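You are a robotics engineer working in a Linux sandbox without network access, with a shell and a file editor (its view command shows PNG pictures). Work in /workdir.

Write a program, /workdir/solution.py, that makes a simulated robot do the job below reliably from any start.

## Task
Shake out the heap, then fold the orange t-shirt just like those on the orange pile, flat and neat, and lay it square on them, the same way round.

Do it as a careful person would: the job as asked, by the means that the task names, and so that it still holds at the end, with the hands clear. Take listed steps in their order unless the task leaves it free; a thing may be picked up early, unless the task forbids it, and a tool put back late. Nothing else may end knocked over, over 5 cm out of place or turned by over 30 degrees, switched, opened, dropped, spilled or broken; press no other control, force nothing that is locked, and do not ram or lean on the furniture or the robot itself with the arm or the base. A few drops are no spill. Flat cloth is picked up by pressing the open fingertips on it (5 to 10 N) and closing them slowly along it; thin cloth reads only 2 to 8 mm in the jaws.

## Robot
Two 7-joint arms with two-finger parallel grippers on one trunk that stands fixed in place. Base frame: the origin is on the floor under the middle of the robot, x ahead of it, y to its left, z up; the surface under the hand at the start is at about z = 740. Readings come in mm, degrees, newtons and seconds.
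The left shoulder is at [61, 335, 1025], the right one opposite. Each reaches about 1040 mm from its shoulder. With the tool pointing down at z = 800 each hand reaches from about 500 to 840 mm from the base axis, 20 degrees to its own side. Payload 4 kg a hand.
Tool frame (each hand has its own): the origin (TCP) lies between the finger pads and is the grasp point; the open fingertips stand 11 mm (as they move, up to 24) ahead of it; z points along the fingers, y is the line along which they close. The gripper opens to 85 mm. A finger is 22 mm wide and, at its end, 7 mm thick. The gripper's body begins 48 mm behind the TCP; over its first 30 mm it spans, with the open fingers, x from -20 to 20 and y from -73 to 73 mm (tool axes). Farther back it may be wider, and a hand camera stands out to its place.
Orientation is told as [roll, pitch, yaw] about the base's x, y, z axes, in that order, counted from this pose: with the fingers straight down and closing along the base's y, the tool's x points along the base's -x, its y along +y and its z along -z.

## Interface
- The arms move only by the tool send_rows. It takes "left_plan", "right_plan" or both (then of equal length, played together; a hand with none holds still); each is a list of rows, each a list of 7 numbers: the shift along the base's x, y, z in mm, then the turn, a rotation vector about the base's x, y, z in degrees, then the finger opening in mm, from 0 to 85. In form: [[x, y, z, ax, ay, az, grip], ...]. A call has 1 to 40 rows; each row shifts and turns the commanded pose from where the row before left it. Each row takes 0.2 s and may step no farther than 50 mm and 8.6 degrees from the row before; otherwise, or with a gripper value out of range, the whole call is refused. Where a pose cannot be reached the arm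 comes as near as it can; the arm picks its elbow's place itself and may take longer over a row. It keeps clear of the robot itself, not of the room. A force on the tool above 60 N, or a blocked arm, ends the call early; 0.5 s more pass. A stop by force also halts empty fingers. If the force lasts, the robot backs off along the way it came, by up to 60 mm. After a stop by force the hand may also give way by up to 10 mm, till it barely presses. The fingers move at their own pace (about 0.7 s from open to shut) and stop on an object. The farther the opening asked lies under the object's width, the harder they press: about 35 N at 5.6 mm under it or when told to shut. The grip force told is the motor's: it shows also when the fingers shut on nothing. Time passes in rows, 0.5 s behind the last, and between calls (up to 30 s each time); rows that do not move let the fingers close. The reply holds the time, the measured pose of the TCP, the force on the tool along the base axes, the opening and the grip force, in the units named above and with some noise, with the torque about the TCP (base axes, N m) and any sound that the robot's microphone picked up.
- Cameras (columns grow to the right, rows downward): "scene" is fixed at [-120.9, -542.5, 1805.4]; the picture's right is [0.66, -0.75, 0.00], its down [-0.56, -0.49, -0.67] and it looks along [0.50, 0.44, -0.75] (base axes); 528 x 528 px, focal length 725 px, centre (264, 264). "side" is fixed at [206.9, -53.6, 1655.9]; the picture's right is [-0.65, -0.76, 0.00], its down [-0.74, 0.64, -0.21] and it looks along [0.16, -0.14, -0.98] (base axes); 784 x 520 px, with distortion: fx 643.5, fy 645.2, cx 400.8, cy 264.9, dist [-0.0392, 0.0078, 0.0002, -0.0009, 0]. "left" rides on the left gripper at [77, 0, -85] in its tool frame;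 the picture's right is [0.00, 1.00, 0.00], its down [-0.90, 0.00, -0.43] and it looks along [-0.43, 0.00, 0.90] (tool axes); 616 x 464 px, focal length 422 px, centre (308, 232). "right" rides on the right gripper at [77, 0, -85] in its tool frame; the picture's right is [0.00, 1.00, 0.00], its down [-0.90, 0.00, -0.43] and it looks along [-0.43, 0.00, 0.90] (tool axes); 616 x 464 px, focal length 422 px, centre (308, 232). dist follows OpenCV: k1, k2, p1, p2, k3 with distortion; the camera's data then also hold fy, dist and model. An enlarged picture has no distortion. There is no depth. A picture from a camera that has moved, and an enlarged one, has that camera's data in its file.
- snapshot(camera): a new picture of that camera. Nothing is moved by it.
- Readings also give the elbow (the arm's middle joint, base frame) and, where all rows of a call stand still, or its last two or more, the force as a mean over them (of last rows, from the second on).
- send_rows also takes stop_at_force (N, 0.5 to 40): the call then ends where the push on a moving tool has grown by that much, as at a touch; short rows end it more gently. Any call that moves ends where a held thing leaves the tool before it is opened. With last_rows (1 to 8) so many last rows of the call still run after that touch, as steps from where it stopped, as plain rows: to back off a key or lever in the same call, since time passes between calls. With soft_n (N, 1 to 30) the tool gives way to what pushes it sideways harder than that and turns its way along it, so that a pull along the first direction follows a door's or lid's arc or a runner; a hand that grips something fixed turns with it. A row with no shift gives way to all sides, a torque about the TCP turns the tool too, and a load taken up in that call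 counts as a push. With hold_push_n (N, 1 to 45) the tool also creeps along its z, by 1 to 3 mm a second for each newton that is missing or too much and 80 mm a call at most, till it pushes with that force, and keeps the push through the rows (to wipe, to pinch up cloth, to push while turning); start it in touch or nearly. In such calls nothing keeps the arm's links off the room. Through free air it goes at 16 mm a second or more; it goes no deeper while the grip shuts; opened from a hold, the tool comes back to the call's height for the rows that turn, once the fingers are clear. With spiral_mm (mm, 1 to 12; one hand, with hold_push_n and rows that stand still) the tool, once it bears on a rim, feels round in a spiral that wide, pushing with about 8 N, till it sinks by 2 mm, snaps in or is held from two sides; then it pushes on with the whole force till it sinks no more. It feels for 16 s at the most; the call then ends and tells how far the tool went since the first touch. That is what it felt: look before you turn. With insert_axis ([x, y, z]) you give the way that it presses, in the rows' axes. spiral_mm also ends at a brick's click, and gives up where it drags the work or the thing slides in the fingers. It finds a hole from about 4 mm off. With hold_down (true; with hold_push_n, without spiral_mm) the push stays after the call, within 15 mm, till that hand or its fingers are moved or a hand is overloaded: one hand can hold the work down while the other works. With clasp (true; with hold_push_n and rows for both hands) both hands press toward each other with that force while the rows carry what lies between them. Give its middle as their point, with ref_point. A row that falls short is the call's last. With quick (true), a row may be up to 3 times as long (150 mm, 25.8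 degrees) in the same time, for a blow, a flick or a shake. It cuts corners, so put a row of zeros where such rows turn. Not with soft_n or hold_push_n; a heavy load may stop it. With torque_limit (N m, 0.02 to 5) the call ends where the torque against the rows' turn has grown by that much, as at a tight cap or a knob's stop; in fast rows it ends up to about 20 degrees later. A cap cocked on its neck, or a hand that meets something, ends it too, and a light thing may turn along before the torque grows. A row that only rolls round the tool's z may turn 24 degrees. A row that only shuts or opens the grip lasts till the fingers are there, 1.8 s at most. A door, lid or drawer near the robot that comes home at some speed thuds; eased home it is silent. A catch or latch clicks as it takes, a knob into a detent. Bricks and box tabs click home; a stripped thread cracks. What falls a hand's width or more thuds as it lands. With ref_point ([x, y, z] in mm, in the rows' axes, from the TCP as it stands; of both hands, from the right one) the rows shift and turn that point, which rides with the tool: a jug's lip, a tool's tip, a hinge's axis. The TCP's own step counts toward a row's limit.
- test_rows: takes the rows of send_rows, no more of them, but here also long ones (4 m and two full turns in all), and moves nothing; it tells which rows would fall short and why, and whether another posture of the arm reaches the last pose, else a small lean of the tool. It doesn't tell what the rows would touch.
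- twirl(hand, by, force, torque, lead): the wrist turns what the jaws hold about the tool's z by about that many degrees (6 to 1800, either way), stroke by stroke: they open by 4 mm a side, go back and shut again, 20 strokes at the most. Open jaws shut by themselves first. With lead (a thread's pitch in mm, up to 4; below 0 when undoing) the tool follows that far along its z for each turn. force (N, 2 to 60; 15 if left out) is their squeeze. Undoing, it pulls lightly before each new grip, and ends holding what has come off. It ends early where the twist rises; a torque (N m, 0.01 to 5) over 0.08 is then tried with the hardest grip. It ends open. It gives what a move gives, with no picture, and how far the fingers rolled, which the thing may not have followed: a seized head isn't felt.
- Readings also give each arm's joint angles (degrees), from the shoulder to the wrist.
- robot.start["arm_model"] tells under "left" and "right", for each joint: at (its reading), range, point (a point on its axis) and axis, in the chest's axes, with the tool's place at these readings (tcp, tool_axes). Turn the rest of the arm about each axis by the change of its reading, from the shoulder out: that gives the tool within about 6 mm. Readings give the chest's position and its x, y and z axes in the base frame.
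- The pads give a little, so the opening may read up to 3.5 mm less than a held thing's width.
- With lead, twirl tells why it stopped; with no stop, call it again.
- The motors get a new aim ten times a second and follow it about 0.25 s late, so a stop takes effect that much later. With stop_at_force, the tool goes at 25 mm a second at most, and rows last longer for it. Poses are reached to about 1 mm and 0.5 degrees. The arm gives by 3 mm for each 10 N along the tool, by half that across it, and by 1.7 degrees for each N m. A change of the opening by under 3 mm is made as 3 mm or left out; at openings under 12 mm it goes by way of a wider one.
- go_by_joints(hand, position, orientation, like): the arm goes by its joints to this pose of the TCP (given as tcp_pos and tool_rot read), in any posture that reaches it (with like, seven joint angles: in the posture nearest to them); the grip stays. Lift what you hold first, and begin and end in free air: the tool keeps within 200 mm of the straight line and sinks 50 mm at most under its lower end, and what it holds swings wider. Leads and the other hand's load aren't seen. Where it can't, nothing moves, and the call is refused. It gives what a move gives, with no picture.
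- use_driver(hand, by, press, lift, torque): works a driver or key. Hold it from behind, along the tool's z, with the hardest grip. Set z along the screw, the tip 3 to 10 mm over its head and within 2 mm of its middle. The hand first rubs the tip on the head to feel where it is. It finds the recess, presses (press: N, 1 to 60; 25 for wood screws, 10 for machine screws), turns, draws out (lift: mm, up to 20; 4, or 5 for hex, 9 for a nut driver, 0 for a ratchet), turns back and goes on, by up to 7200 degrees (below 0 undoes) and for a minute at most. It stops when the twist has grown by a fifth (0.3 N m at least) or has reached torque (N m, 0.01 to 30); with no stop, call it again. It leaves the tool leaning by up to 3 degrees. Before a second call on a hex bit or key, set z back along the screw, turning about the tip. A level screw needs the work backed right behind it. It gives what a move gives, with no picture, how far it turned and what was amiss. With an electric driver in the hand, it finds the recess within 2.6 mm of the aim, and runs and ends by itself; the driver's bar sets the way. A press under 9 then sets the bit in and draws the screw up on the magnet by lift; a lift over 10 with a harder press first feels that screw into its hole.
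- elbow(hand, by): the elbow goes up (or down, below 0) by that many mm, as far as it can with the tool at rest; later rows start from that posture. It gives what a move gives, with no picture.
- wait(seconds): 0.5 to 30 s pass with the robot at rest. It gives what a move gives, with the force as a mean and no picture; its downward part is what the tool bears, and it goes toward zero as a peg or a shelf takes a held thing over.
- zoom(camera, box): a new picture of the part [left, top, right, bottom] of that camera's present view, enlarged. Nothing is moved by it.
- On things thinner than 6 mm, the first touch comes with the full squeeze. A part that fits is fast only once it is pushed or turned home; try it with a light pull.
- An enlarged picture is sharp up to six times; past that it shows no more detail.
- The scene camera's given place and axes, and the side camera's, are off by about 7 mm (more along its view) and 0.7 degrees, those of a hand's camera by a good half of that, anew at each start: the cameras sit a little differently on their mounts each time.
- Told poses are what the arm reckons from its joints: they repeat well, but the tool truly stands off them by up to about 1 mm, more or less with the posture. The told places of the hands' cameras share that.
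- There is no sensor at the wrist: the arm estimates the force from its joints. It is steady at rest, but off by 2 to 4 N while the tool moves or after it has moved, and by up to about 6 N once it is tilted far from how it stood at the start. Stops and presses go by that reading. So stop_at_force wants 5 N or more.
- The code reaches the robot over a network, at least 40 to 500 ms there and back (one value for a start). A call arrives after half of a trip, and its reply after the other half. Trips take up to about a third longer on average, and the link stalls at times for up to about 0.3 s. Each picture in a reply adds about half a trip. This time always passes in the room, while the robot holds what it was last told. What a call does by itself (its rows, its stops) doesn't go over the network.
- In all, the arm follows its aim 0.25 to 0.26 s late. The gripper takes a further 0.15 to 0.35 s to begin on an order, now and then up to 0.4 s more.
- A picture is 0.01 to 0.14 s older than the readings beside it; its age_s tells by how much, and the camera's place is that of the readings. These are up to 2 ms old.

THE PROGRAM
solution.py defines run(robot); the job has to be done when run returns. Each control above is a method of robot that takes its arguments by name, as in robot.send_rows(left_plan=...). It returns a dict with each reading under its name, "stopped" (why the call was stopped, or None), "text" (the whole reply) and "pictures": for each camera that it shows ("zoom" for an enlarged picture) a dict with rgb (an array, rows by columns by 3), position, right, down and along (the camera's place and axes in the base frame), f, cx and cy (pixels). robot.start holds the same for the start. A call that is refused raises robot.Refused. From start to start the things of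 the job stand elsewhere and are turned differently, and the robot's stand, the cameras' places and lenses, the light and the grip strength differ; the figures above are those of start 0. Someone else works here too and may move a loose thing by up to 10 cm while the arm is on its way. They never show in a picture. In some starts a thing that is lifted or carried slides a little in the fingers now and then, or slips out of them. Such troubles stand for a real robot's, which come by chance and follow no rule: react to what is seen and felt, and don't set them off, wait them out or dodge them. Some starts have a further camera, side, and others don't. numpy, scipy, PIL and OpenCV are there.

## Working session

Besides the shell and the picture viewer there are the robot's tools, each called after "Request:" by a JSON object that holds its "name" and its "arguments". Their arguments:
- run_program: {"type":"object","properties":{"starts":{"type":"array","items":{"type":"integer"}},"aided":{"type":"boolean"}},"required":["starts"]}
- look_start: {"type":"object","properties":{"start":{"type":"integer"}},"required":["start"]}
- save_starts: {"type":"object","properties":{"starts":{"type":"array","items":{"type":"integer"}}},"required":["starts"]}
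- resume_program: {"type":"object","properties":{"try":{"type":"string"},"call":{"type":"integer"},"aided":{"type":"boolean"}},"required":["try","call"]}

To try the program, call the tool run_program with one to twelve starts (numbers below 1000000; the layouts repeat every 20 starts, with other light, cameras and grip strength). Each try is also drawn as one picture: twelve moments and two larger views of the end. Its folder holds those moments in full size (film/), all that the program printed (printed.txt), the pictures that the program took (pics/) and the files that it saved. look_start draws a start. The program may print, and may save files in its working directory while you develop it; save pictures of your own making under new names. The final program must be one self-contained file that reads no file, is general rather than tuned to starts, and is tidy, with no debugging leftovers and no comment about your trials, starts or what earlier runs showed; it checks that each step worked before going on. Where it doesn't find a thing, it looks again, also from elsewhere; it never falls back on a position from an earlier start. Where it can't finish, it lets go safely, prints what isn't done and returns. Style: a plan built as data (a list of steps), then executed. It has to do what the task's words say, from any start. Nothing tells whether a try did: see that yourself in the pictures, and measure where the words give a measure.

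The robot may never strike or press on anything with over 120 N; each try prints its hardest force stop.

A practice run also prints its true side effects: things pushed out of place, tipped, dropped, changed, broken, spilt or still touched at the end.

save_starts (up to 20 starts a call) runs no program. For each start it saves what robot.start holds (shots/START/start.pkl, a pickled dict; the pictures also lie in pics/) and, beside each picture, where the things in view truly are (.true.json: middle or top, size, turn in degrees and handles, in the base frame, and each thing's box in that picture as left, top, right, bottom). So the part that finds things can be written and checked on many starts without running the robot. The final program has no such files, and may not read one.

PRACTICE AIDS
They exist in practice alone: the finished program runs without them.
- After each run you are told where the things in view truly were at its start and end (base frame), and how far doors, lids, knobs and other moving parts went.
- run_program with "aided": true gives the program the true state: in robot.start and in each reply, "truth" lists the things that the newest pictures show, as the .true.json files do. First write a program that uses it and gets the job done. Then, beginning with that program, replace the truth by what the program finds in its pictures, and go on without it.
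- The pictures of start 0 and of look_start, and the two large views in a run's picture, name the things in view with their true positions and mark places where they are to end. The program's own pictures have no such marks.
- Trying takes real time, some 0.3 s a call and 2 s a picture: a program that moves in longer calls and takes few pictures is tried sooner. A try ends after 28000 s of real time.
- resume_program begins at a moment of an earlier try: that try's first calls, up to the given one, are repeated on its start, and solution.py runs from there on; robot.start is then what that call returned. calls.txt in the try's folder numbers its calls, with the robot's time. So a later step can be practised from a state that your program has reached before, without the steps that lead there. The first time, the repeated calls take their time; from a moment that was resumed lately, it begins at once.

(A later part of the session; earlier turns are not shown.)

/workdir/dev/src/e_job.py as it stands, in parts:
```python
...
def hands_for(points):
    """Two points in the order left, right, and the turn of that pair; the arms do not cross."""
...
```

```bash
cd /workdir; cat dev/src/c_pattern.py dev/src/d_arms.py
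```

```text
# ---------------------------------------------------------------- the shirt's pattern

# Half of a flat t-shirt: u from the middle line, v from the hem.
HEM_CORNER = (175, 0)
ARMPIT = (175, 292)
CUFF_LOW = (207, 280)
CUFF_TOP = (275, 362)
SHOULDER = (149, 435)
COLLAR_TIP = (52, 474)
NAPE = (25, 455)
CHEST = (0, 328)


def pattern_fields():
    half = np.array([HEM_CORNER, ARMPIT, CUFF_LOW, CUFF_TOP, SHOULDER, COLLAR_TIP, NAPE], float)
    ring = np.vstack([half, half[::-1] * [-1, 1], half[:1]])
    along = np.r_[0, np.cumsum(np.linalg.norm(np.diff(ring, axis=0), axis=1))]
    steps = np.linspace(0, along[-1], 90, endpoint=False)
    edge = np.column_stack([np.interp(steps, along, ring[:, k]) for k in (0, 1)])
    corner = np.array([-400.0, -120.0])
    mask = cv2.fillPoly(np.zeros((800, 720), np.uint8), [(ring - corner)[:, ::-1].astype(np.int32)], 1)
    return edge, corner, signed_distance(mask)


PATTERN_EDGE, PATTERN_CORNER, PATTERN_DISTANCE = pattern_fields()
PATTERN_MIDDLE = 260.0


class Drapes:
    """Guesses of how the shirt lies: flat but for one straight fold.

    A row holds the place of the pattern's middle, the heading of its collar,
    the fold line (the heading of its normal and its offset from that place),
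    and the per cent by which the cloth is drawn out along it and gathered across it.
    """

    def __init__(self, rows):
        self.x, self.y, turn, normal, self.offset, drawn, gathered = np.atleast_2d(rows).T[:, :, None]
        self.ax, self.ay = np.cos(np.radians(turn)), np.sin(np.radians(turn))
        self.nx, self.ny = np.cos(np.radians(normal)), np.sin(np.radians(normal))
        self.long, self.short = 1 + drawn / 100, 1 - gathered / 100

    def beyond(self, x, y):
        return (x - self.x) * self.nx + (y - self.y) * self.ny - self.offset

    def scaled(self, x, y, along, across):
        slide = ((y - self.y) * self.nx - (x - self.x) * self.ny) * (along - 1)
        rise = self.beyond(x, y) * (across - 1)
        return x - slide * self.ny + rise * self.nx, y + slide * self.nx + rise * self.ny

    def spread(self, u, v):
        v = v - PATTERN_MIDDLE
        return self.scaled(self.x + u * self.ay + v * self.ax, self.y - u * self.ax + v * self.ay,
                           self.long, self.short)

    def folded(self, u, v):
        x, y = self.spread(u, v)
        over = 2 * np.maximum(self.beyond(x, y), 0)
        return x - over * self.nx, y - over * self.ny

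    def off_pattern(self, x, y, mirror=1):
        x, y = self.scaled(x, y, 1 / self.long, mirror / self.short)
        dx, dy = x - self.x, y - self.y
        return look_up(PATTERN_DISTANCE, PATTERN_CORNER, dx * self.ay - dy * self.ax,
                       dx * self.ax + dy * self.ay + PATTERN_MIDDLE)

    def misfit(self, patch, cap):
        """Mean distance between the guessed outline and the one that is seen."""
        x, y = patch.outline[::max(len(patch.outline) // 130, 1)].T
        miss = np.maximum(self.beyond(x, y), np.minimum(self.off_pattern(x, y), self.off_pattern(x, y, -1)))
        spill = np.maximum(patch.outside(*self.folded(*PATTERN_EDGE.T)), 0)
        return np.minimum(np.abs(miss), cap).mean(axis=1) + np.minimum(spill, cap).mean(axis=1)


def refine(rows, cost_of, scale, rounds=30, brood=30):
    """Improve each guess by a random search with shrinking steps."""
    random = np.random.default_rng(0)
    for size in np.geomspace(1, 0.06, rounds):
        steps = random.normal(size=(len(rows), brood, 7)) * scale * size
        steps[:, 0] = 0
        tried = rows[:, None] + steps
        tried[..., 5:] = np.clip(tried[..., 5:], [-6, 0], [2, 14])
        cost = cost_of(Drapes(tried.reshape(-1, 7))).reshape(len(rows), brood)
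        rows = tried[np.arange(len(rows)), cost.argmin(axis=1)]
    return rows, cost.min(axis=1)


def first_guesses(patch):
    """Each long side of the hull as the fold, with the pattern at every turn."""
    corners = patch.corners(8)
    rows = [[*patch.centre, 0, 0, 0, 0, 0]]
    for a, b in zip(corners, np.roll(corners, -1, axis=0)):
        if gap(a, b) < 120:
            continue
        along = unit(b - a)
        normal = left_of(along) * np.sign((a - patch.centre) @ left_of(along))
        seen_along, seen_across = patch.hull @ along, patch.hull @ normal
        for turn in range(0, 360, 5):
            edge = np.vstack(Drapes([0, 0, turn, 0, 0, 0, 0]).spread(*PATTERN_EDGE.T)).T
            slide = (seen_along.min() + seen_along.max() - (edge @ along).min() - (edge @ along).max()) / 2
            rise = seen_across.min() - (edge @ normal).min()
            rows.append([*(along * slide + normal * rise), turn, heading(normal), seen_across.max() - rise, 0, 0])
    return np.array(rows)


class Lie:
    """The best guess of how a patch of cloth lies, and its mean error."""

    def __init__(self, patch):
        self.patch = patch
        rows = first_guesses(patch)
        rows = rows[np.argsort(Drapes(rows).misfit(patch, 40))[:40]]
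        rows, cost = refine(rows, lambda drapes: drapes.misfit(patch, 25), [12, 12, 4, 3, 12, 2, 3], 36, 36)
        self.drape, self.error = Drapes(rows[cost.argmin()]), float(cost.min())

    def place(self, u, v):
        return np.ravel(self.drape.folded(u, v))

    def is_bare(self, u, v):
        """Whether a point of the pattern shows at the outline with no other layer there."""
        clearance = self.drape.off_pattern(*self.drape.spread(u, v), -1)[0, 0]
        return clearance > 12 and abs(self.patch.outside(*self.place(u, v))) < 35

    def shoulders_free(self):
        return self.error < 10.5 and all(self.is_bare(side * 135, 432) for side in (1, -1))


def flat_frame(patch):
    """The frame of an unfolded shirt, from the middle of its hem, and the mean error; sleeves may droop."""
    def frame_of(row):
        return Frame(row[:2] - toward(row[2]) * PATTERN_MIDDLE, toward(row[2]))

    rows = np.array([[*patch.centre, turn, 0, 5000, 0, 0] for turn in range(0, 360, 10)], float)
    rows = rows[np.argsort(Drapes(rows).misfit(patch, 40))[:6]]
    rows, cost = refine(rows, lambda drapes: drapes.misfit(patch, 40), [12, 12, 4, 0, 0, 0, 0], 15)
    rough = rows[cost.argmin()]
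    u, v = frame_of(rough).local(patch.outline)
    body = patch.outline[(np.abs(u) < 130) | (v < 250)][::5]
    rows, cost = refine(np.tile(rough, (6, 1)),
                        lambda drapes: np.minimum(np.abs(drapes.off_pattern(*body.T)), 15).mean(axis=1),
                        [10, 10, 3, 0, 0, 0, 0])
    shape = Profile(patch, frame_of(rows[cost.argmin()]))
    hem = np.nanmedian([shape.end(-1, u) for u in range(-110, 111, 22)])
    middle = np.median([shape.side(1, v) - shape.side(-1, v) for v in range(30, 200, 10)]) / 2
    origin = shape.frame.world(middle, hem)
    return Frame(origin, unit(shape.frame.world(shape.collar(24), NAPE[1]) - origin)), float(cost.min())


class Profile:
    """A patch measured in a frame."""

    def __init__(self, patch, frame):
        self.patch, self.frame = patch, frame
        self.u, self.v = frame.local(patch.outline)

    def side(self, side, v, band=6):
        """How far the cloth reaches from the axis to one side, at v."""
        near = np.abs(self.v - v) <= band
        return float((side * self.u[near]).max()) if near.any() else 0.0

    def end(self, end, u, band=6):
        """The v of the far (1) or near (-1) end of the cloth, at u."""
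        near = np.abs(self.u - u) <= band
        return end * float((end * self.v[near]).max()) if near.any() else np.nan

    def collar(self, leeway=40):
        """The u midway between the two tips of the collar, where they show at the far end."""
        def peak(u):
            return self.end(1, u, 3) - (self.end(1, u - 20, 3) + self.end(1, u + 20, 3)) / 2

        places = np.arange(-leeway, leeway + 1, 2)
        fit = [peak(u - COLLAR_TIP[0]) + peak(u + COLLAR_TIP[0]) - abs(u) / 20 for u in places]
        return float(places[np.argmax(np.nan_to_num(fit, nan=-99))])

    def along_outline(self, start, length, side):
        """Walk a length along the outline from a point, away from the axis; the point reached and its inward normal."""
        ring = self.patch.outline[::4]
        first = int(np.argmin(np.linalg.norm(ring - start, axis=1)))
        ring = np.roll(ring, -first, axis=0)
        if side * self.frame.local(ring[8])[0] < side * self.frame.local(ring[-8])[0]:
            ring = np.roll(ring[::-1], 1, axis=0)
        walked = np.cumsum(np.linalg.norm(np.diff(ring, axis=0), axis=1))
        point = ring[np.searchsorted(walked, length) + 1]
        return point, self.patch.inward(point, 25)


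# ---------------------------------------------------------------- the arms

DOWN = np.diag([-1.0, 1.0, -1.0])
TIP = 22.0                  # shut fingertips stand this far ahead of the TCP
WRIST_TO_TIP, UPPER_ARM, FOREARM = 332.0, 421.0, 314.0
WALL_X, SHELF_X, SHELF_Z = 850.0, 575.0, 1415.0
HAND_BULK = [(120, 105, 70), (230, 60, 45), (332, 70, 65)]      # behind the tips: distance, width, height
HOME_YAW = 110.0
HOME_JOINTS = [-25, 15, 0, 100, 0, 65, 100]

# Where fingertips are to be, and how the hand is turned about the vertical.
Spot = namedtuple("Spot", "point z yaw")
# A pinch ends at point. With a sweep direction, one finger stands still there
# and the other comes in from that side; without, both close in evenly.
Pinch = namedtuple("Pinch", "point yaw sweep", defaults=(np.zeros(2),))


def orientation(roll, pitch, yaw):
    return Rotation.from_euler("xyz", [roll, pitch, yaw], degrees=True).as_matrix() @ DOWN


def shoulder_of(hand):
    return np.array([60.0, SIDE[hand] * 335.0, 1025.0])


def lean_for(hand, tip):
    """The least outward lean that suits reach and wrist, and keeps off the wall and its shelf."""
    offset = tip - shoulder_of(hand)
    radius = np.hypot(*offset[:2])
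    lean = np.radians(np.arange(-30.0, 86.0))
    out = radius - WRIST_TO_TIP * np.sin(lean)
    up = offset[2] + WRIST_TO_TIP * np.cos(lean)
    span = np.hypot(out, up)
    at_wrist = np.clip((span ** 2 + FOREARM ** 2 - UPPER_ARM ** 2) / (2 * span * FOREARM), -1, 1)
    bend = np.degrees(np.arctan2(up, out) - np.arccos(at_wrist) - lean) + 90
    trouble = np.maximum(span - 712, 0) + np.maximum(260 - span, 0) + 5 * np.maximum(bend - 108, 0)
    for behind, width, height in HAND_BULK:
        front = tip[0] - behind * np.sin(lean) * offset[0] / radius + width
        top = tip[2] + behind * np.cos(lean) + height
        bracket = SHELF_Z - 0.58 * np.maximum(front - SHELF_X - 50, 0)
        trouble += np.maximum(np.maximum(np.minimum(front - SHELF_X + 15, top - bracket + 15), front - WALL_X + 5), 0)
    return lean[np.argmin(trouble + 1e-3 * np.abs(lean))]


def pose_for(hand, spot):
    """TCP and tool axes that put the fingertips at a spot."""
    tip = np.array([*spot.point, spot.z], float)
    outward = unit([*(tip - shoulder_of(hand))[:2], 0])
    tilt = Rotation.from_rotvec(np.cross(outward, [0, 0, 1]) * lean_for(hand, tip))
    axes = tilt.as_matrix() @ orientation(0, 0, spot.yaw)
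    return tip - TIP * axes[:, 2], axes


def yaw_closing_along(hand, direction):
    """Of the two yaws that close the fingers along a direction, the one nearer to home."""
    yaw = heading(direction) - 90
    return yaw + 180 * round((SIDE[hand] * (HOME_YAW + 10) - yaw) / 180)


class Arms:
    def __init__(self, robot):
        self.robot = robot
        self.now = robot.start
        self.grip = {h: 85.0 if self.opening(h) > 20 else 0.0 for h in HANDS}

    def position(self, hand):
        return np.array(self.now[hand + "_tcp_pos"], float)

    def axes(self, hand):
        return orientation(*self.now[hand + "_tool_rot"])

    def opening(self, hand):
        return self.now[hand + "_grip_width"]

    def holds(self, hand):
        return self.grip[hand] == 0 and self.opening(hand) > 0.8

    def spot(self, hand):
        axes = self.axes(hand)
        tip = self.position(hand) + TIP * axes[:, 2]
        x, y, z, w = Rotation.from_matrix(axes @ DOWN).as_quat()
        yaw = SIDE[hand] * 150 + wrap(np.degrees(2 * np.arctan2(z, w)) - SIDE[hand] * 150)
        return Spot(tip[:2], tip[2], yaw)

    def send(self, plans, **options):
        self.now = self.robot.send_rows(**{h + "_plan": rows for h, rows in plans.items()}, **options)
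        if self.now["stopped"] and "stop_at_force" not in options:
            raise Setback(self.now["stopped"].split(";")[0])

    def move(self, poses, step=45.0, **options):
        """Go through a list of {hand: (TCP, axes)}; the hands keep pace with each other."""
        at = {h: (self.position(h), self.axes(h)) for h in poses[0]}
        plans = {h: [] for h in at}
        for goal in poses:
            legs = {h: np.r_[goal[h][0] - at[h][0],
                             Rotation.from_matrix(goal[h][1] @ at[h][1].T).as_rotvec(degrees=True)] for h in at}
            count = int(np.ceil(max(max(np.linalg.norm(d[:3]) / step, np.linalg.norm(d[3:]) / 8, 0.1)
                                    for d in legs.values())))
            for h, leg in legs.items():
                plans[h] += [[*map(float, leg / count), self.grip[h]]] * count
            at = goal
        for first in range(0, len(next(iter(plans.values()))), 40):
            self.send({h: rows[first:first + 40] for h, rows in plans.items()}, **options)
        return max(gap(self.position(h), at[h][0]) for h in at)

    def travel(self, way, step=45.0, within=25.0):
        """Take the fingertips through a list of {hand: Spot}, leaning as the arms need."""
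        at = {h: self.spot(h) for h in way[0]}
        poses = []
        for goal in way:
            legs = {h: (np.r_[at[h].point, at[h][1:]], np.r_[goal[h].point, goal[h][1:]]) for h in at}
            count = int(np.ceil(max(max(gap(a[:3], b[:3]) / (2.95 * step), abs(a[3] - b[3]) / 31, 0.1)
                                    for a, b in legs.values())))
            for share in np.arange(1, count + 1) / count:
                between = {h: a + (b - a) * share for h, (a, b) in legs.items()}
                poses.append({h: pose_for(h, Spot(p[:2], p[2], p[3])) for h, p in between.items()})
            at = goal
        if self.move(poses, step) > within:
            raise Setback("a hand fell short of its aim")

    def raised(self, hands, by):
        return {h: self.spot(h)._replace(z=self.spot(h).z + by) for h in hands}

    def set_grip(self, hands, width):
        self.grip.update({h: float(width) for h in hands})
        self.send({h: [[0, 0, 0, 0, 0, 0, float(width)]] for h in hands})

    @staticmethod
    def home_spot(hand):
        return Spot(np.array([400.0, SIDE[hand] * 500.0]), 1000.0, SIDE[hand] * HOME_YAW)

    def unwind(self, hand):
        """Go home by the joints if the arm has drifted into an awkward posture."""
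        bends = np.array(self.now[hand + "_joint angles"]) - HOME_JOINTS
        position, axes = pose_for(hand, self.home_spot(hand))
        if np.abs(bends).max() < 45 and gap(self.position(hand), position) < 20:
            return
        turn = Rotation.from_matrix(axes @ DOWN).as_euler("xyz", degrees=True)
        try:
            self.now = self.robot.go_by_joints(hand=hand, position=position.tolist(),
                                               orientation=turn.tolist(), like=HOME_JOINTS)
        except self.robot.Refused:
            pass

    def go_home(self, hands=HANDS):
        self.grip.update({h: 85.0 for h in hands})
        above = {h: self.spot(h)._replace(z=max(self.spot(h).z, 900)) for h in hands}
        self.travel([above, {h: self.home_spot(h) for h in hands}], within=np.inf)
        for hand in hands:
            self.unwind(hand)

    def pinch(self, pinches, width=32.0, push=7.0, floor=TABLE_Z):
        """Press the open fingertips on the cloth and close them along it."""
        self.grip.update({h: width for h in pinches})
        run_up = {h: p.sweep * (width / 2 - 2) for h, p in pinches.items()}
        over = [{h: Spot(p.point + run_up[h] + [0, SIDE[h] * aside], floor + height, p.yaw)
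                 for h, p in pinches.items()} for aside, height in ((40, 170), (0, 80), (0, 24))]
        self.travel(over, within=8)
        self.move([{h: (self.position(h) - [0, 0, 35], self.axes(h)) for h in pinches}], 5, stop_at_force=6)
        plans = {h: [[0, 0, 0, 0, 0, 0, width]]
                 + [[*map(float, -run_up[h] / 3), 0, 0, 0, 0, width * left / 3] for left in (2, 1, 0)]
                 + [[0] * 7] for h in pinches}
        self.grip.update({h: 0.0 for h in pinches})
        self.send(plans, hold_push_n=push)
        if not all(self.holds(h) for h in pinches):
            self.let_go(pinches)
            raise Setback("the fingers shut on nothing")

    def let_go(self, hands, width=30.0, stroke=(0, 0)):
        """Open and draw back; with a level stroke, the fingers brush the pinched edge down as they open."""
        self.set_grip(hands, 16 if np.any(stroke) else width)
        self.grip.update({h: float(width) for h in hands})
        self.move([{h: (self.position(h) - back * self.axes(h)[:, 2] + [*stroke, lift], self.axes(h))
                    for h in hands} for back, lift in ((0, 4), (45, 10), (45, 80))], 15)

    def check_hold(self, hands):
        if not all(self.holds(h) for h in hands):
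            raise Setback("the shirt slipped out of the fingers")

    def shake(self, hands, across, times=2):
        """Quick strokes up and down, then to and fro along a level direction."""
        bob, sway = np.array([0, 0, 110.0]), np.r_[across, 0] * 70
        strokes = [-bob, bob] * times + [sway, -2 * sway, 2 * sway, -sway] + [0 * bob] * 3
        self.send({h: [[*map(float, s), 0, 0, 0, 0] for s in strokes] for h in hands}, quick=True)
        self.check_hold(hands)

    def span(self):
        return gap(self.spot("left").point, self.spot("right").point)

    def pull_taut(self, longest):
        """Part the hands step by step until the cloth between them begins to pull."""
        apart = unit(self.position("left") - self.position("right"))
        pulls = []
        while self.span() < longest:
            self.send({h: [[*map(float, apart * SIDE[h] * 6), 0, 0, 0, 0]] for h in HANDS})
            self.check_hold(HANDS)
            pulls.append(np.subtract(self.now["right_force"], self.now["left_force"]) @ apart / 2)
            slack = np.clip(np.median(pulls[:3]), -1.0, 0.8)
            if pulls[-1] > slack + 2.8 or (len(pulls) > 1 and np.mean(pulls[-2:]) > slack + 1.7):
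                break
        return self.span()

    def look_down(self, hand, point, height):
        """Top-view pictures from above a point, with the fingers open and shut so that they hide nothing."""
        axes = orientation(0, 25, 180)
        goal = np.array([point[0] - 34, point[1], TABLE_Z + height - 110])
        self.grip[hand] = 85.0
        start = self.spot(hand)
        self.travel([{hand: Spot((start.point + goal[:2]) / 2, max(start.z, goal[2] - 120), SIDE[hand] * 150)}],
                    within=np.inf)
        self.move([{hand: (goal, axes)}])
        pictures = [self.robot.snapshot(camera=hand)["pictures"][hand]]
        self.set_grip([hand], 0)
        return pictures + [self.robot.snapshot(camera=hand)["pictures"][hand]]
```

```bash
cd /workdir; cat dev/src/e_job.py; cat dev/wrap.py dev/x.py dev/mk.sh dev/sum.sh
```

```text
# ---------------------------------------------------------------- the job

X, Y = np.eye(2)
FOLDED_SIZE = np.array([204.0, 234.0])      # width and length of a folded shirt
FOLD_LINE = 97.0                            # from the middle line to each side fold
PILE_TOP = TABLE_Z + 40
WORK_X = 495.0
SHAKE_Z = 1260.0
LAID_TO_X = 705.0                           # where the held edge ends after a shake
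SHOULDER_HOLD = 142.0                       # from the nape to the points that it is laid flat from

Pile = namedtuple("Pile", "frame size patch")


def box_of(patch):
    """Frame and size of the smallest rectangle round a patch; the axis is along one side."""
    centre, size, turn = cv2.minAreaRect(patch.hull.astype(np.float32))
    return Frame(np.array(centre), toward(turn + 90)), np.array(size)


def pair_at(centre, turn, span, z, yaws):
    """Both hands a span apart; at turn 0 the left one is on the left."""
    return {h: Spot(np.asarray(centre) + SIDE[h] * toward(turn + 90) * span / 2, z, yaw + turn)
            for h, yaw in zip(HANDS, yaws)}


def hands_for(points):
    """Two points in the order left, right, and the turn of that pair; the arms do not cross."""
    def turn_of(pair):
        return wrap(heading(pair[0] - pair[1]) - 90)

    def reach(pair):
        return max(gap(p, shoulder_of(h)[:2]) for h, p in zip(HANDS, pair)) + 8 * max(abs(turn_of(pair)) - 90, 0)

    left, right = min((points, points[::-1]), key=reach)
    return left, right, turn_of((left, right))


def yaws_for(*turns):
    """Hand yaws, counted from the pair's turn, that keep the wrists in range through these turns."""
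    def fitting(own):
        return 90 if min(own) > -50 else 270 if max(own) < 30 else HOME_YAW

    return fitting(turns), -fitting(np.negative(turns))


class Job:
    def __init__(self, robot):
        self.arms = Arms(robot)
        self.random = np.random.default_rng(1)
        self.table_left = None      # y of the table's free edge
        self.pile = None
        self.shirt = None           # the shirt as last seen
        self.frame = None           # its frame while it is being folded
        self.missed = []            # holds that have failed since the shirt was last moved
        self.used = []              # where the last holds lie, and how often in a row each was used
        self.thin_spreads = 0       # how often in a row both hands have left it twisted
        self.lays = 0               # how often it has been laid out from its shoulders

    @property
    def middle(self):
        """The middle of the free part of the table."""
        return np.array([WORK_X, self.table_left - 300])

    # ------------------------------------------------------------ looking

    def cloth_seen(self, pictures, z):
        on_table = (MAP_Y < self.table_left + 6) & (MAP_X > 185) & (MAP_X < 848)
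        masks = [cloth_in(top_view(p, z) * on_table[..., None]) for p in pictures]
        return np.any([m[0] for m in masks], axis=0), np.any([m[1] for m in masks], axis=0)

    def find_table(self):
        for y in (-20, 180):
            pictures = self.arms.look_down("left", (WORK_X, y), 640)
            view = top_view(pictures[0], TABLE_Z)[(MAP_X[:, 0] > 420) & (MAP_X[:, 0] < 800)]
            green = (view[..., 1] > 1.12 * view[..., 0] + 2).mean(axis=0) > 0.35
            seen = (view.max(axis=2) > 0).mean(axis=0) > 0.9
            if green.any() and MAP_Y[0, green].max() < MAP_Y[0, seen].max() - 20:
                self.table_left = float(MAP_Y[0, green].max())
                return
        raise Setback("the table's edge is not in view")

    def pile_in(self, pictures):
        for patch in patches(*self.cloth_seen(pictures, PILE_TOP - 8)):
            frame, size = box_of(patch)
            if np.abs(np.sort(size) - FOLDED_SIZE - 15).max() > 40 or patch.area < 0.85 * size.prod():
                continue
            if len(patch.printed) < 500:
                continue
            to_collar = frame.origin - patch.printed.mean(axis=0)
            quarter = round(wrap(heading(to_collar) - heading(frame.axis)) / 90)
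            axis = toward(heading(frame.axis) + 90 * quarter)
            return Pile(Frame(frame.origin, axis), size[::-1] if quarter % 2 else size, patch)
        return None

    def find_pile(self):
        """Find the pile from high up, then measure it from straight above."""
        places = [(450, self.table_left - 740), (560, self.table_left - 640), (380, self.table_left - 820)]
        if self.pile:
            places.insert(0, self.pile.frame.origin)
        for place in places:
            rough = self.pile_in(self.arms.look_down("right", place, 470))
            if rough and gap(rough.frame.origin, place) > 25:
                rough = self.pile_in(self.arms.look_down("right", rough.frame.origin, 470)) or rough
            if rough:
                self.pile = rough
                break
        self.arms.go_home(["right"])
        if not rough:
            raise Setback("the pile is not in view")

    def look(self, z=TABLE_Z + 6):
        """Find the shirt on the free part of the table."""
        for shift in (40, -120):
            pictures = self.arms.look_down("left", self.middle + [0, shift], 640)
            cloth, pale = self.cloth_seen(pictures, z)
            found = patches(cloth & (self.pile.patch.distance > 28), pale, 8000)
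            if found:
                self.shirt = found[0]
                self.arms.grip["left"] = 85.0
                self.arms.travel([{"left": Spot(self.middle + [-60, 250], 1020, 130)}], within=np.inf)
                return self.shirt
        self.arms.go_home(["left"])
        raise Setback("the shirt is not in view")

    def survey(self):
        for hand in HANDS:
            self.arms.unwind(hand)
        self.find_table()
        self.arms.go_home(["left"])
        self.find_pile()
        self.look(TABLE_Z + 25)

    # ------------------------------------------------------------ shaking out

    def trail(self, hand):
        """Shake the shirt from one hand and lay it out in a line, its lowest point first."""
        yaw = SIDE[hand] * HOME_YAW
        start = self.middle + [-165, -SIDE[hand] * 205]
        end = self.middle + [200, SIDE[hand] * 180]
        over = self.middle - [60, 0]
        self.arms.travel([self.arms.raised([hand], 70), {hand: Spot(over, 1150, yaw)}, {hand: Spot(over, 1360, yaw)}])
        self.arms.shake([hand], X)
        self.arms.travel([{hand: Spot(start, 1350, yaw)}, {hand: Spot(end, TABLE_Z + 25, yaw)}])
        self.arms.let_go([hand], 50)
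        return [end]

    def hang_from(self, corner):
        near_left = gap(corner, shoulder_of("left")[:2]) < 790
        hand = "left" if near_left else "right"
        if hand == "right":
            self.arms.go_home(["left"])
        inward = self.shirt.inward(corner)
        self.arms.pinch({hand: Pinch(corner + 20 * inward, yaw_closing_along(hand, left_of(inward)))}, 40)
        return self.trail(hand)

    def spread_from(self, corners, turn):
        """Shake the shirt out between both hands and draw it over the table, away from the robot."""
        left, right = (c + 22 * self.shirt.inward(c) for c in corners)
        yaws, span = yaws_for(turn, 0), 0.94 * gap(left, right)
        self.arms.pinch({"left": Pinch(left, yaws[0] + turn), "right": Pinch(right, yaws[1] + turn)}, 40)

        def at(x, z):
            return pair_at([x, self.middle[1] - 10], 0, span, z, yaws)

        halfway = pair_at((left + right) / 4 + self.middle / 2, turn / 2, span, 950, yaws)
        self.arms.travel([self.arms.raised(HANDS, 70), halfway, at(450, 1100), at(430, SHAKE_Z)])
        self.arms.shake(HANDS, X, 1)
        span = 0.965 * self.arms.pull_taut(570)
        self.arms.travel([at(430, SHAKE_Z)])
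        self.arms.shake(HANDS, X)
        hang = np.interp(span, [400, 490], [430, 310])
        self.arms.travel([at(x, TABLE_Z + 20 + hang * share) for x, share in
                          ((300, 1.12), (290, 1), (400, 0.84), (520, 0.56), (640, 0.18), (LAID_TO_X, 0))])
        self.arms.check_hold(HANDS)
        self.arms.let_go(HANDS, 45)
        return [spot.point for spot in at(LAID_TO_X, TABLE_Z).values()]

    def worth(self, corner):
        """Sharp corners that are easy to reach and have not just failed make good holds."""
        x, y = corner
        awkward = max(x - 755, 250 - x, y - self.table_left + 15, 0)
        failed = sum(gap(corner, point) < 50 for point in self.missed)
        return -500 * self.shirt.bluntness(corner) - 4 * awkward - 200 * failed + self.random.normal(0, 10)

    def uses(self, corner):
        return max((count for point, count in self.used if gap(corner, point) < 70), default=0)

    def next_holds(self):
        """Opposite corners where the pattern shows them; else what hung lowest, with a corner far from it."""
        shirt, lie = self.shirt, Lie(self.shirt)
        corners = shirt.corners(14)
        pairs = [(-70 * (self.uses(a) ** 2 + self.uses(b) ** 2), a, b)
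                 for i, a in enumerate(corners) for b in corners[:i]]
        for side in (1, -1):
            diagonal = [(side * HEM_CORNER[0], HEM_CORNER[1]), (-side * CUFF_TOP[0], CUFF_TOP[1])]
            if lie.error < 10.5 and all(lie.is_bare(*p) for p in diagonal):
                a, b = (shirt.nearest_edge(lie.place(*p)) for p in diagonal)
                pairs.append((60 - 300 * min(self.uses(a), self.uses(b)), a, b))
        # Of a shirt laid out lengthwise, one diagonal keeps the yoke's upper face up; the other turns it over.
        keep_face = (len(shirt.printed) < 200) == (self.lays % 4 != 3)

        def merit(pair):
            bonus, a, b = pair
            if len(self.used) == 2:
                bonus += 1.2 * (LAID_TO_X - min(a[0], b[0]))
            if self.lays and not self.used:
                bonus += 100 * ((hands_for([a, b])[2] > 0) == keep_face)
            return bonus + gap(a, b) + self.worth(a) + self.worth(b) - 300 * (gap(a, b) < 290)

        return max(pairs, key=merit)[1:]

    def shake_out(self):
        """Lift and shake the shirt by the best holds that show."""
        *holds, turn = hands_for(self.next_holds())
        after_spread = len(self.used) == 2
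        self.thin_spreads = self.thin_spreads + 1 if after_spread and self.shirt.area < 80000 else 0
        one_handed = gap(*holds) < 290 or self.thin_spreads > 2
        if one_handed:
            holds = [max(holds, key=lambda p: self.worth(p) + (-p[0] if after_spread else gap(p, self.shirt.centre)))]
        counts = [self.uses(p) + 1 for p in holds]
        self.missed += holds
        ends = self.hang_from(holds[0]) if one_handed else self.spread_from(holds, turn)
        self.used, self.missed = list(zip(ends, counts)), []
        self.arms.go_home()
        self.look()

    def shoulders_show(self):
        if not Lie(self.shirt).shoulders_free():
            return "the shoulders do not lie free yet"

    # ------------------------------------------------------------ laying flat

    def shoulder_holds(self):
        """Two points just inside the shoulders, the way to the collar, and whether the print faces up."""
        shirt = self.shirt
        place = Lie(shirt).place
        ends = [place(side * SHOULDER[0], SHOULDER[1]) for side in (1, -1)]
        up = left_of(unit(ends[0] - ends[1]))
        up *= np.sign(up @ (place(0, 450) - place(0, 400)))
        yoke = Profile(shirt, Frame((ends[0] + ends[1]) / 2, up))
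        middle = yoke.collar()
        nape = yoke.frame.world(middle, yoke.end(1, middle))
        off = np.abs(np.linalg.norm(shirt.outline - nape, axis=1) - SHOULDER_HOLD) + np.maximum(-60 - yoke.v, 0)
        edges = [shirt.outline[np.argmin(off + 999 * (side * (yoke.u - middle) < 0))] for side in (1, -1)]
        chest = np.linalg.norm(shirt.printed - place(*CHEST), axis=1) < 85
        return [p + 18 * shirt.inward(p, 25) for p in edges], up, chest.sum() > 40

    def lay_flat(self):
        """Hang the shirt from its shoulders, and draw it over the table's edge, front down."""
        holds, up, print_up = self.shoulder_holds()
        left, right, turn = hands_for(holds)
        front = -up if print_up else up
        end_turn = -90 if front @ toward(turn) > 0 else 90
        yaws, span = yaws_for(turn, 0, end_turn), max(gap(left, right), 275)
        self.arms.pinch({"left": Pinch(left, yaws[0] + turn), "right": Pinch(right, yaws[1] + turn)}, 30)
        self.used, self.lays = [], self.lays + 1

        def at(inside, z, x=WORK_X, turn=end_turn):
            return pair_at([x, self.table_left - inside], turn, span, z, yaws)

        halfway = pair_at((left + right) / 4 + self.middle / 2, turn / 2, span, 950, yaws)
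        self.arms.travel([self.arms.raised(HANDS, 70), halfway, at(240, 1100, 450, 0), at(220, SHAKE_Z, 430, 0)])
        self.arms.shake(HANDS, X)
        self.arms.travel([at(110, 1220, 430, end_turn * 0.6), at(20, 1215, 450)] + [at(*p) for p in self.lay_way()], 48)
        self.arms.check_hold(HANDS)
        self.arms.let_go(HANDS, 28)
        self.arms.go_home()
        self.look()

    def lay_way(self):
        return [(-45, 1190), (-45, 1105), (60, 1070), (250, 905), (400, 830), (470, 805), (468, 753), (490, 750)]

    def lies_flat(self):
        self.frame, error = flat_frame(self.shirt)
        shape = Profile(self.shirt, self.frame)
        if error > 7.5:
            return "it does not lie spread"
        if len(self.shirt.printed) > 200:
            return "the print faces up"
        if abs(wrap(heading(self.frame.axis) + 90)) > 20:
            return "it lies askew"
        hem = [shape.end(-1, u) for u in range(-110, 111, 22)]
        top = [shape.end(1, side * 52, 12) for side in (1, -1)]
        if not (np.ptp(hem) < 22 and min(top) - np.median(hem) > 452):
            return "the hem or the collar is turned under"
        if min(shape.side(1, v) + shape.side(-1, v) for v in range(20, 400, 20)) < 320:
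            return "a side is turned under"
        for side in (1, -1):
            if max(shape.side(side, v) for v in range(270, 400, 10)) < 215:
                return "a sleeve is hidden"

    # ------------------------------------------------------------ folding

    def fold_over(self, pinches, goals, heights, arch, width=32.0):
        """Pinch, carry in an arch to the goals, and let go at these heights above the table."""
        self.arms.pinch(pinches, width)
        way = []
        for angle in np.linspace(0, np.pi, 7)[1:]:
            way.append({h: Spot(p.point + (goals[h] - p.point) * (1 - np.cos(angle)) / 2,
                                TABLE_Z + 4 + arch * gap(goals[h], p.point) * np.sin(angle)
                                + (heights[h] - 4) * angle / np.pi, p.yaw) for h, p in pinches.items()})
        self.arms.travel(way, 25)
        self.arms.let_go(pinches, 28, -32 * pinches["left"].sweep)
        self.arms.go_home()

    def fold_side(self, side):
        """Fold one side with its sleeve onto the back."""
        frame, shape = self.frame, Profile(self.shirt, self.frame)
        outward = -left_of(frame.axis) * side
        hem_v = shape.end(-1, side * 125) + 25
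        hem_u = shape.side(side, hem_v) - 24
        edge, inward = shape.along_outline(frame.world(side * SHOULDER[0], SHOULDER[1]), 120, side)
        on_sleeve = edge + 22 * inward
        sleeve_u, sleeve_v = np.abs(frame.local(on_sleeve))
        slack = max(240 - sleeve_u, 0) / 4
        pinches = {"left": Pinch(frame.world(side * hem_u, hem_v), yaw_closing_along("left", outward), outward),
                   "right": Pinch(on_sleeve, yaw_closing_along("right", outward), outward)}
        goals = {"left": frame.world(side * (2 * FOLD_LINE - hem_u), hem_v),
                 "right": frame.world(side * (2 * FOLD_LINE - sleeve_u - slack), sleeve_v)}
        self.fold_over(pinches, goals, {"left": 16, "right": 18 if side < 0 else 27}, 0.3)
        self.look(TABLE_Z + 8)

    def side_is_straight(self, side):
        shape = Profile(self.shirt, self.frame)
        reach = np.array([shape.side(side, v) for v in range(25, 430, 15)])
        if reach.max() > FOLD_LINE + 20 or reach.min() < FOLD_LINE - 22:
            return "the fold is not straight"

    def square_frame(self, first, last):
        """Set the frame midway between the two long edges, as they run from v = first to last."""
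        shape = Profile(self.shirt, self.frame)
        along = np.arange(first, last, 10.0)
        slope, offset = np.polyfit(along, [(shape.side(1, v) - shape.side(-1, v)) / 2 for v in along], 1)
        origin = self.frame.world(offset, 0)
        self.frame = Frame(origin, unit(self.frame.world(offset + slope, 1) - origin))
        return Profile(self.shirt, self.frame)

    def end_pinches(self, end, half_span, inset):
        """Pinches at the collar's end (1) or the other (-1), the hands on their own sides as seen from there."""
        shape = Profile(self.shirt, self.frame)
        turn = heading(self.frame.axis)
        yaws = yaws_for(turn) if end > 0 else (90, -270)
        return {h: Pinch(self.frame.world(-side * half_span, shape.end(end, -side * half_span) - end * inset),
                         yaw + turn, end * self.frame.axis) for (h, side), yaw in zip(SIDE.items(), yaws)}

    def fold_in_half(self):
        """Fold the collar's end over, until it hides the hem."""
        shape = self.square_frame(30, 420)
        hem = np.median([shape.end(-1, u) for u in range(-80, 81, 20)])
        top = np.mean([shape.end(1, side * COLLAR_TIP[0], 12) for side in (1, -1)])
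        pinches = self.end_pinches(1, 78, 32)
        places = {h: self.frame.local(p.point) for h, p in pinches.items()}
        goals = {h: self.frame.world(u, hem - 58 + top - v) for h, (u, v) in places.items()}
        self.fold_over(pinches, goals, dict.fromkeys(HANDS, 30), 0.21, 42)
        self.look(TABLE_Z + 15)
        self.frame = Frame(self.shirt.centre, -self.frame.axis)
        self.square_frame(-90, 70)

    def is_neat(self):
        size = np.sort(box_of(self.shirt)[1])
        if np.abs(size - FOLDED_SIZE).max() > 26 or self.shirt.area < 0.86 * size.prod():
            return "the folded shirt measures %.0f by %.0f" % tuple(size)

    # ------------------------------------------------------------ stacking

    def stack(self):
        """Carry the shirt by its fold and lay it on the pile, collar first."""
        self.find_pile()
        shape, pile = Profile(self.shirt, self.frame), self.pile.frame
        first, last = np.mean([shape.end(-1, u) for u in (-70, 70)]), shape.v.max()
        pinches = self.end_pinches(-1, 76, 28)
        self.arms.pinch(pinches, 45, 8)
        hang = {h: last - self.frame.local(p.point)[1] for h, p in pinches.items()}

        def held(place, turn, floor, out, up):
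            """The hands, when the collar is at a place and they are these shares of the length behind and above it."""
            frame = Frame(place, toward(turn))
            return {h: Spot(frame.world(-SIDE[h] * 76, -out * hang[h]), floor + 14 + up * hang[h], yaw + turn)
                    for h, yaw in zip(HANDS, (90, -270))}

        centre, reach = self.frame.world(0, (first + last) / 2), (last - first) / 2
        turns = heading(self.frame.axis) * np.array([1, 0.55, 0.1, 0, 0])
        lift = zip(turns, (0.98, 0.94, 0.8, 0.45, 0.3), (0.12, 0.28, 0.58, 1, 1.3))
        aim = pile.world(0, reach), heading(pile.axis), PILE_TOP
        self.arms.travel([held(centre + toward(turn) * reach, turn, TABLE_Z, out, up) for turn, out, up in lift]
                         + [held(*aim, 0, 1.13)], 32)
        self.arms.travel([held(*aim, out, up)
                          for out, up in ((0, 1.04), (0.24, 0.93), (0.6, 0.61), (0.88, 0.25), (1, 0.04))], 22)
        self.arms.check_hold(HANDS)
        self.arms.let_go(HANDS, 45, -22 * pile.axis)
        self.arms.go_home()

    def lies_on_pile(self):
        pictures = self.arms.look_down("right", self.pile.frame.origin, 470)
        self.arms.go_home(["right"])

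    # ------------------------------------------------------------ after a setback

    def put_down(self):
        """Lay whatever is held on the free part of the table, and take the hands away."""
        arms = self.arms
        holding = [h for h in HANDS if arms.holds(h)]
        if len(holding) == 2:
            low = {h: arms.spot(h)._replace(z=float(np.clip(arms.spot(h).z - 60, 900, 1100))) for h in HANDS}
            shift = self.middle - (low["left"].point + low["right"].point) / 2
            arms.travel([low] + [{h: Spot(spot.point + shift, z, spot.yaw) for h, spot in low.items()}
                                 for z in (1000, TABLE_Z + 60)], 30, np.inf)
            arms.let_go(HANDS, 50)
        elif holding:
            hand, other = holding[0], HANDS[holding[0] == "left"]
            arms.grip[other] = 85.0
            arms.travel([arms.raised(HANDS, 50),
                         {hand: Spot(self.middle, 1150, SIDE[hand] * HOME_YAW), other: arms.home_spot(other)}],
                        within=np.inf)
            self.trail(hand)
        arms.go_home()

    def recover(self):
        for _ in range(3):
            try:
                self.put_down()
                if self.pile:
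                    self.look()
                return
            except (Setback, self.arms.robot.Refused) as trouble:
                print("  while recovering:", trouble)


# ---------------------------------------------------------------- the plan

# A check tells what is amiss, or nothing. If a step fails, the plan goes back to its fallback.
Step = namedtuple("Step", "name action check fallback args", defaults=((),))

PLAN = [
    Step("survey", Job.survey, None, "survey"),
    Step("shake out", Job.shake_out, Job.shoulders_show, "shake out"),
    Step("lay flat", Job.lay_flat, Job.lies_flat, "shake out"),
    Step("fold far side", Job.fold_side, Job.side_is_straight, "shake out", (-1,)),
    Step("fold near side", Job.fold_side, Job.side_is_straight, "shake out", (1,)),
    Step("fold in half", Job.fold_in_half, Job.is_neat, "shake out"),
    Step("stack", Job.stack, Job.lies_on_pile, "shake out"),
]
MOST_STEPS = 60


def run(robot):
    job = Job(robot)
    names = [step.name for step in PLAN]
    index = 0
    for _ in range(MOST_STEPS):
        step = PLAN[index]
        try:
            step.action(job, *step.args)
            amiss = step.check and step.check(job, *step.args)
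        except (Setback, robot.Refused) as trouble:
            amiss = str(trouble)
            job.recover()
        print(f"{step.name}: {amiss or 'done'}")
        index = names.index(step.fallback) if amiss else index + 1
        if index == len(PLAN):
            return
    print("Not done:", ", ".join(names[index:]))

# ======== practice wrapper
import time as _time, pickle as _pickle, builtins as _b, traceback as _tb
_L=open('log.txt','a'); _T0=_time.time(); _S=dict(calls=0,n=0,truth=None,pile=None,t=0,stage='')
def log(*a): _b.print(*a,file=_L,flush=True)
def print(*a): log('>>>',f"t={_S['t']:.0f} real={_time.time()-_T0:.0f} call={_S['calls']}",*a)
class _Robot:
    def __init__(s,r): s.r=r; s.start=r.start; s.Refused=r.Refused; s.keep(r.start); _S['t']=r.start['t']
    def keep(s,r):
        for t in r.get('truth') or []:
            if t['name']=='orange t-shirt': _S['truth']=t
            if t['name']=='folded orange t-shirt' and t['centre'][2]>765: _S['pile']=t
    def __getattr__(s,n):
        def f(**k):
            import sys
            try: L=getattr(s.r,n)(**k)
            except s.Refused as e: log('REFUSED',n,e); raise
            _S['calls']+=1; s.keep(L); _S['t']=L.get('t',_S['t'])
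            if n not in('snapshot','zoom'):
                who=[]; fr=sys._getframe(1)
                while fr and len(who)<5:
                    if fr.f_code.co_name not in('send','move','f','run','_run','w'): who.append(fr.f_code.co_name)
                    if fr.f_code.co_name=='run': break
                    fr=fr.f_back
                hs=[h for h in HANDS if h+'_plan' in k or k.get('hand')==h]
                log(f"#{_S['calls']} {n if n!='send_rows' else ''} {'<'.join(who)} t={L['t']} r={_time.time()-_T0:.0f} {'STOP '+L['stopped'][:90] if L['stopped'] and 'stop_at_force' not in k else ''}",*[f"| {h[0]} {np.round(L[h+'_tcp_pos']).astype(int)} {np.round(L[h+'_tool_rot']).astype(int)} F{L[h+'_force']} w{L[h+'_grip_width']} j{np.round(L[h+'_joint angles']).astype(int)}" for h in hs],[l[:200] for l in L['text'].split('\n') if 'reach' in l or 'sound' in l or 'heard' in l] or '')
            return L
        return f
_ld=Arms.look_down
def look_down(s,hand,point,height):
    P=_ld(s,hand,point,height); _S['n']+=1
    import sys; fr=sys._getframe(1); who=[]
    while fr and len(who)<2: who.append(fr.f_code.co_name); fr=fr.f_back
    name=who[1] if who[0]=='look' else who[0]
    J=_S.get('job')
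    enc=[{**{k:v for k,v in p.items() if k!='rgb'},'png':cv2.imencode('.png',p['rgb'])[1]} for p in P]
    _pickle.dump(dict(P=enc,truth=_S['truth'],pile=_S['pile'],hand=hand,name=name,yl=J.table_left,frame=J.frame and tuple(J.frame),est=J.pile and (tuple(J.pile.frame),J.pile.size),call=_S['calls'],t=_S['t']),open(f"L{_S['n']:02d}_{name}.pkl",'wb'))
    t=_S['truth']
    if t: log('TRUTH',_S['n'],name,f"call={_S['calls']}",{k:t[k] for k in('centre','own_corners','neck','lies_open','top_z','corners')})
    return P
Arms.look_down=look_down
_ji=Job.__init__
def _init(s,r): _ji(s,r); _S['job']=s
Job.__init__=_init
_run=run
def run(robot):
    R=_Robot(robot)
    try:
        if 'prepare' in globals(): prepare(R)
        _run(R)
    except SystemExit: pass
    except Exception: log(_tb.format_exc()); _b.print(_tb.format_exc()[-120:])
    _b.print('t',_S['t'])
MOST_STEPS=15
cd /workdir; cat dev/src/*.py > dev/sol.py
if [ "$1" = final ]; then cp dev/sol.py solution.py; else cat dev/sol.py dev/wrap.py dev/x.py > solution.py; fi
python3 -c "import ast;ast.parse(open('solution.py').read())"
for d in $(ls -d /workdir/runs/$1_start* | sort -t t -k3 -V); do echo -n "${d##*start}: "; grep '>>>\|VARIANT\|Error' $d/log.txt | sed 's/>>> t=[0-9]* real=[0-9]* call=//; s/shake out: the shoulders do not lie free yet/s/; s/: done/+/; s/Not done.*/ND/' | cut -c1-110 | tr '\n' ';' ; echo; done
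```

```bash
cd /workdir; python3 - <<'E'
p='dev/src/e_job.py'
s=open(p).read()
s=s.replace("""                bonus += 100 * ((hands_for([a, b])[2] > 0) == keep_face)
""","""                turn = hands_for([a, b])[2]
                bonus += 100 * ((turn > 0) == keep_face) - 4 * abs(abs(turn) - 51)
""")
s=s.replace("for v in range(270, 400, 10)) < 215:","for v in range(270, 400, 10)) < 222:")
open(p,'w').write(s)
E
bash dev/mk.sh; cat dev/t.py; cat dev/v.py dev/g.py dev/pairs.py dev/fake.py
```

```text
exec(open('/workdir/dev/fake.py').read())
def P(s,n): return fake_job(load(glob.glob(f'runs/024_start{s}/L{n:02d}*')[0]))
K=P(1,4); K.shake_out(); print(K.used)
K=P(1,5); K.used=[(np.array([695,180]),1)]; K.shake_out(); print(K.used)
for s,n in ((1,8),(1,10),(7,8),(9,9),(14,8),(18,11),(7,9),(8,9)):
    K=P(s,n); K.lays=1; print(s,n,K.lies_flat(),hands_for(K.next_holds()))
K=P(1,9); K.lay_flat()
K=P(1,13); print(K.lies_flat()); K.fold_side(-1)
K=P(1,16); K.fold_in_half()
K=P(1,17); K.frame=Frame(K.shirt.centre,Y); K.stack()
for s in (0,1,3,4,7,8,9,11,14,15,18):
    for f in sorted(glob.glob(f'runs/024_start{s}/L*lay_flat*')):
        K=fake_job(load(f)); r=K.lies_flat()
        if not r or 'sleeve' in r: print(s,f[-16:-13],r,end='; ')
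import sys,glob,pickle,re; sys.path.insert(0,'/workdir/dev')
from mont import mont
exec(open('/workdir/dev/sol.py').read())
np.set_printoptions(precision=1,suppress=True)
def px(p): return int(round(p[1]-MAP_CORNER[1])),int(round(p[0]-MAP_CORNER[0]))
def load(f):
    d=pickle.load(open(f,'rb'))
    for p in d['P']: p['rgb']=cv2.imdecode(p['png'],1)
    return d
def job(d):
    J=Job.__new__(Job); J.table_left=d['yl']; J.frame=d['frame'] and Frame(*d['frame']); J.random=np.random.default_rng(1); return J
def pile_frame(d):
    t=d['pile']; return Frame(np.array(t['centre'][:2]),toward(t['yaw']+90))
def shirt(d,z=746):
    J=job(d); c,p=J.cloth_seen(d['P'],z)
    if d['est']:
        u,v=Frame(*d['est'][0]).local(np.dstack([MAP_X,MAP_Y])); c&=(np.abs(u)>140)|(np.abs(v)>160)
    P=patches(c,p,8000); J.shirt=P[0] if P else None
    return J
def merged(d,z=746):
    a,b=[top_view(p,z) for p in d['P'][:2]]
    q=d['P'][0]; m=np.zeros(q['rgb'].shape,'u1'); m[285:,:165]=255; m[285:,435:]=255
    k=top_view({**q,'rgb':m},z)>100
    return np.where(k,b,a)
def tile(f,fit=True,txt=None):
    d=load(f)
    if d['hand']=='right':
        z=795 if 'lies' in d['name'] else 780
        o=np.ascontiguousarray(merged(d,z).clip(0,255).astype('u1')[:,:,::-1])
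        if d['pile']:
            F=pile_frame(d); cv2.polylines(o,[np.array([px(F.world(a*107.5,b*122)) for a,b in((1,1),(1,-1),(-1,-1),(-1,1))])],True,(255,255,0),1); c=F.origin
        else: c=np.array(d['P'][0]['position'][:2])
        if d['truth']:
            for p in d['truth']['corners']: cv2.circle(o,px(p),3,(255,0,0),-1)
        o=np.pad(o,((200,200),(200,200),(0,0))); a,b=px(c)
        o=cv2.resize(o[b:b+400,a:a+400][::-1,::-1],(640,640))
    else:
        o=np.ascontiguousarray(merged(d).clip(0,255).astype('u1')[:,:,::-1]); yc=(d['yl'] or 300)-300; extra=''
        if fit and d['yl'] and d['name']=='shake_out':
            J=shirt(d)
            if J.shirt:
                L=Lie(J.shirt); extra=f' {L.error:.1f}'
                if L.error<14: cv2.polylines(o,[np.array([px(p) for p in np.vstack(L.drape.folded(*PATTERN_EDGE.T)).T])],True,(255,255,255),2)
        if d['truth']:
            for p,c in zip(d['truth']['own_corners']+[d['truth']['neck']],[(255,0,0)]*2+[(0,255,0)]*2+[(255,0,255)]): cv2.circle(o,px(p),6,c,-1)
        o=np.ascontiguousarray(o[30:670,px((0,yc-320))[0]:px((0,yc+320))[0]][::-1,::-1])
        d['name']+=extra
    o=np.ascontiguousarray(o)
    cv2.putText(o,txt or f"{re.search(r'start(\d+)',f)[1]}:{re.search(r'/L(\d+)',f)[1]} {d['name']}",(8,630),0,1.2,(255,255,255),3)
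    return o
def runs(r): return sorted(glob.glob(f'/workdir/runs/{r}_start*'),key=lambda s:int(s.split('start')[1]))
if __name__=='__main__':
    r,pat,cols=sys.argv[1],sys.argv[2],int(sys.argv[3]); rows=len(sys.argv)>4
    T=[]
    for d in runs(r):
        t=[tile(f) for f in sorted(glob.glob(d+'/L*.pkl')) if re.search(pat,f)]
        if rows: t=(t+[np.zeros((640,640,3),'u1')]*cols)[:cols]
        T+=t
    mont(T,cols=cols,w=min(640,1920//cols))
# grid: python3 dev/g.py RUN starts cols [regex]
import sys; A=sys.argv[1:]; sys.argv=['']
exec(open('/workdir/dev/v.py').read().split("if __name__")[0])
T=[]; cols=int(A[2])
for s in A[1].split(','):
    t=[tile(f) for f in sorted(glob.glob(f'runs/{A[0]}_start{s}/L*.pkl')) if re.search(A[3] if len(A)>3 else 'shake|lay|recover|fold|lies',f.split('/')[-1])]
    n=-(-max(len(t),1)//cols)*cols
    T+=(t+[np.zeros((640,640,3),'u1')]*cols)[:n]
mont(T,cols=cols,w=min(640,1980//cols))
# before/after of a step: python3 dev/pairs.py RUN regex first count
import sys; A=sys.argv[1:]; sys.argv=['']
exec(open('/workdir/dev/v.py').read().split("if __name__")[0])
T=[]
for d in runs(A[0]):
    F=sorted(glob.glob(d+'/L*.pkl'))
    T+=[(F[k-1],f) for k,f in enumerate(F) if re.search(A[1],f.split('/')[-1])]
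print(len(T)); T=T[int(A[2]):int(A[2])+int(A[3])]
out=[]
for a,b in T:
    t=tile(a,fit=False)
    if 'lay' in b:
        d=load(a); J=shirt(d); holds,up,pu=J.shoulder_holds(); yc=d['yl']-300
        for p in holds: cv2.circle(t,(int(yc+320-p[1]),int(820-p[0])),9,(0,255,255),3)
        cv2.putText(t,'UP' if pu else 'down',(8,40),0,1.3,(0,255,255),3)
    out+=[t,tile(b,fit=False)]
mont(out,cols=8,w=248)
# offline smoke test: a kinematics-free stand-in robot that replays saved looks
import sys; sys.argv=['']
exec(open('/workdir/dev/v.py').read().split("if __name__")[0])
class Fake:
    class Refused(Exception): pass
    def __init__(s):
        s.p={h:pose_for(h,Arms.home_spot(h)) for h in HANDS}; s.g={h:85 for h in HANDS}; s.start=s.rd(); s.n=0
    def rd(s):
        d=dict(stopped=None,t=0,text='')
        for h in HANDS:
            d[h+'_tcp_pos']=list(s.p[h][0]); d[h+'_tool_rot']=list(Rotation.from_matrix(s.p[h][1]@DOWN).as_euler('xyz',degrees=True))
            d[h+'_grip_width']=max(s.g[h],3.5); d[h+'_force']=[0,0,0]; d[h+'_joint angles']=HOME_JOINTS
        return d
    def send_rows(s,**k):
        s.n+=1
        for h in HANDS:
            rows=k.get(h+'_plan') or []
            assert len(rows)<=40
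            for r in rows:
                m=3 if k.get('quick') else 1
                assert np.linalg.norm(r[:3])<=50*m and np.linalg.norm(r[3:6])<=8.6*m and 0<=r[6]<=85,r
                s.p[h]=(s.p[h][0]+r[:3],Rotation.from_rotvec(r[3:6],degrees=True).as_matrix()@s.p[h][1]); s.g[h]=r[6]
        return s.rd()
    def go_by_joints(s,hand,position,orientation,like):
        s.p[hand]=(np.array(position),globals()['orientation'](*orientation)); return s.rd()
    def wait(s,seconds): return s.rd()
def fake_job(d):
    J=shirt(d); K=Job(Fake()); K.table_left,K.frame,K.shirt=J.table_left,J.frame,J.shirt
    if d['est']: K.pile=Pile(Frame(*d['est'][0]),d['est'][1],None)
    K.look=lambda *a:None; K.find_pile=lambda:None
    return K
```

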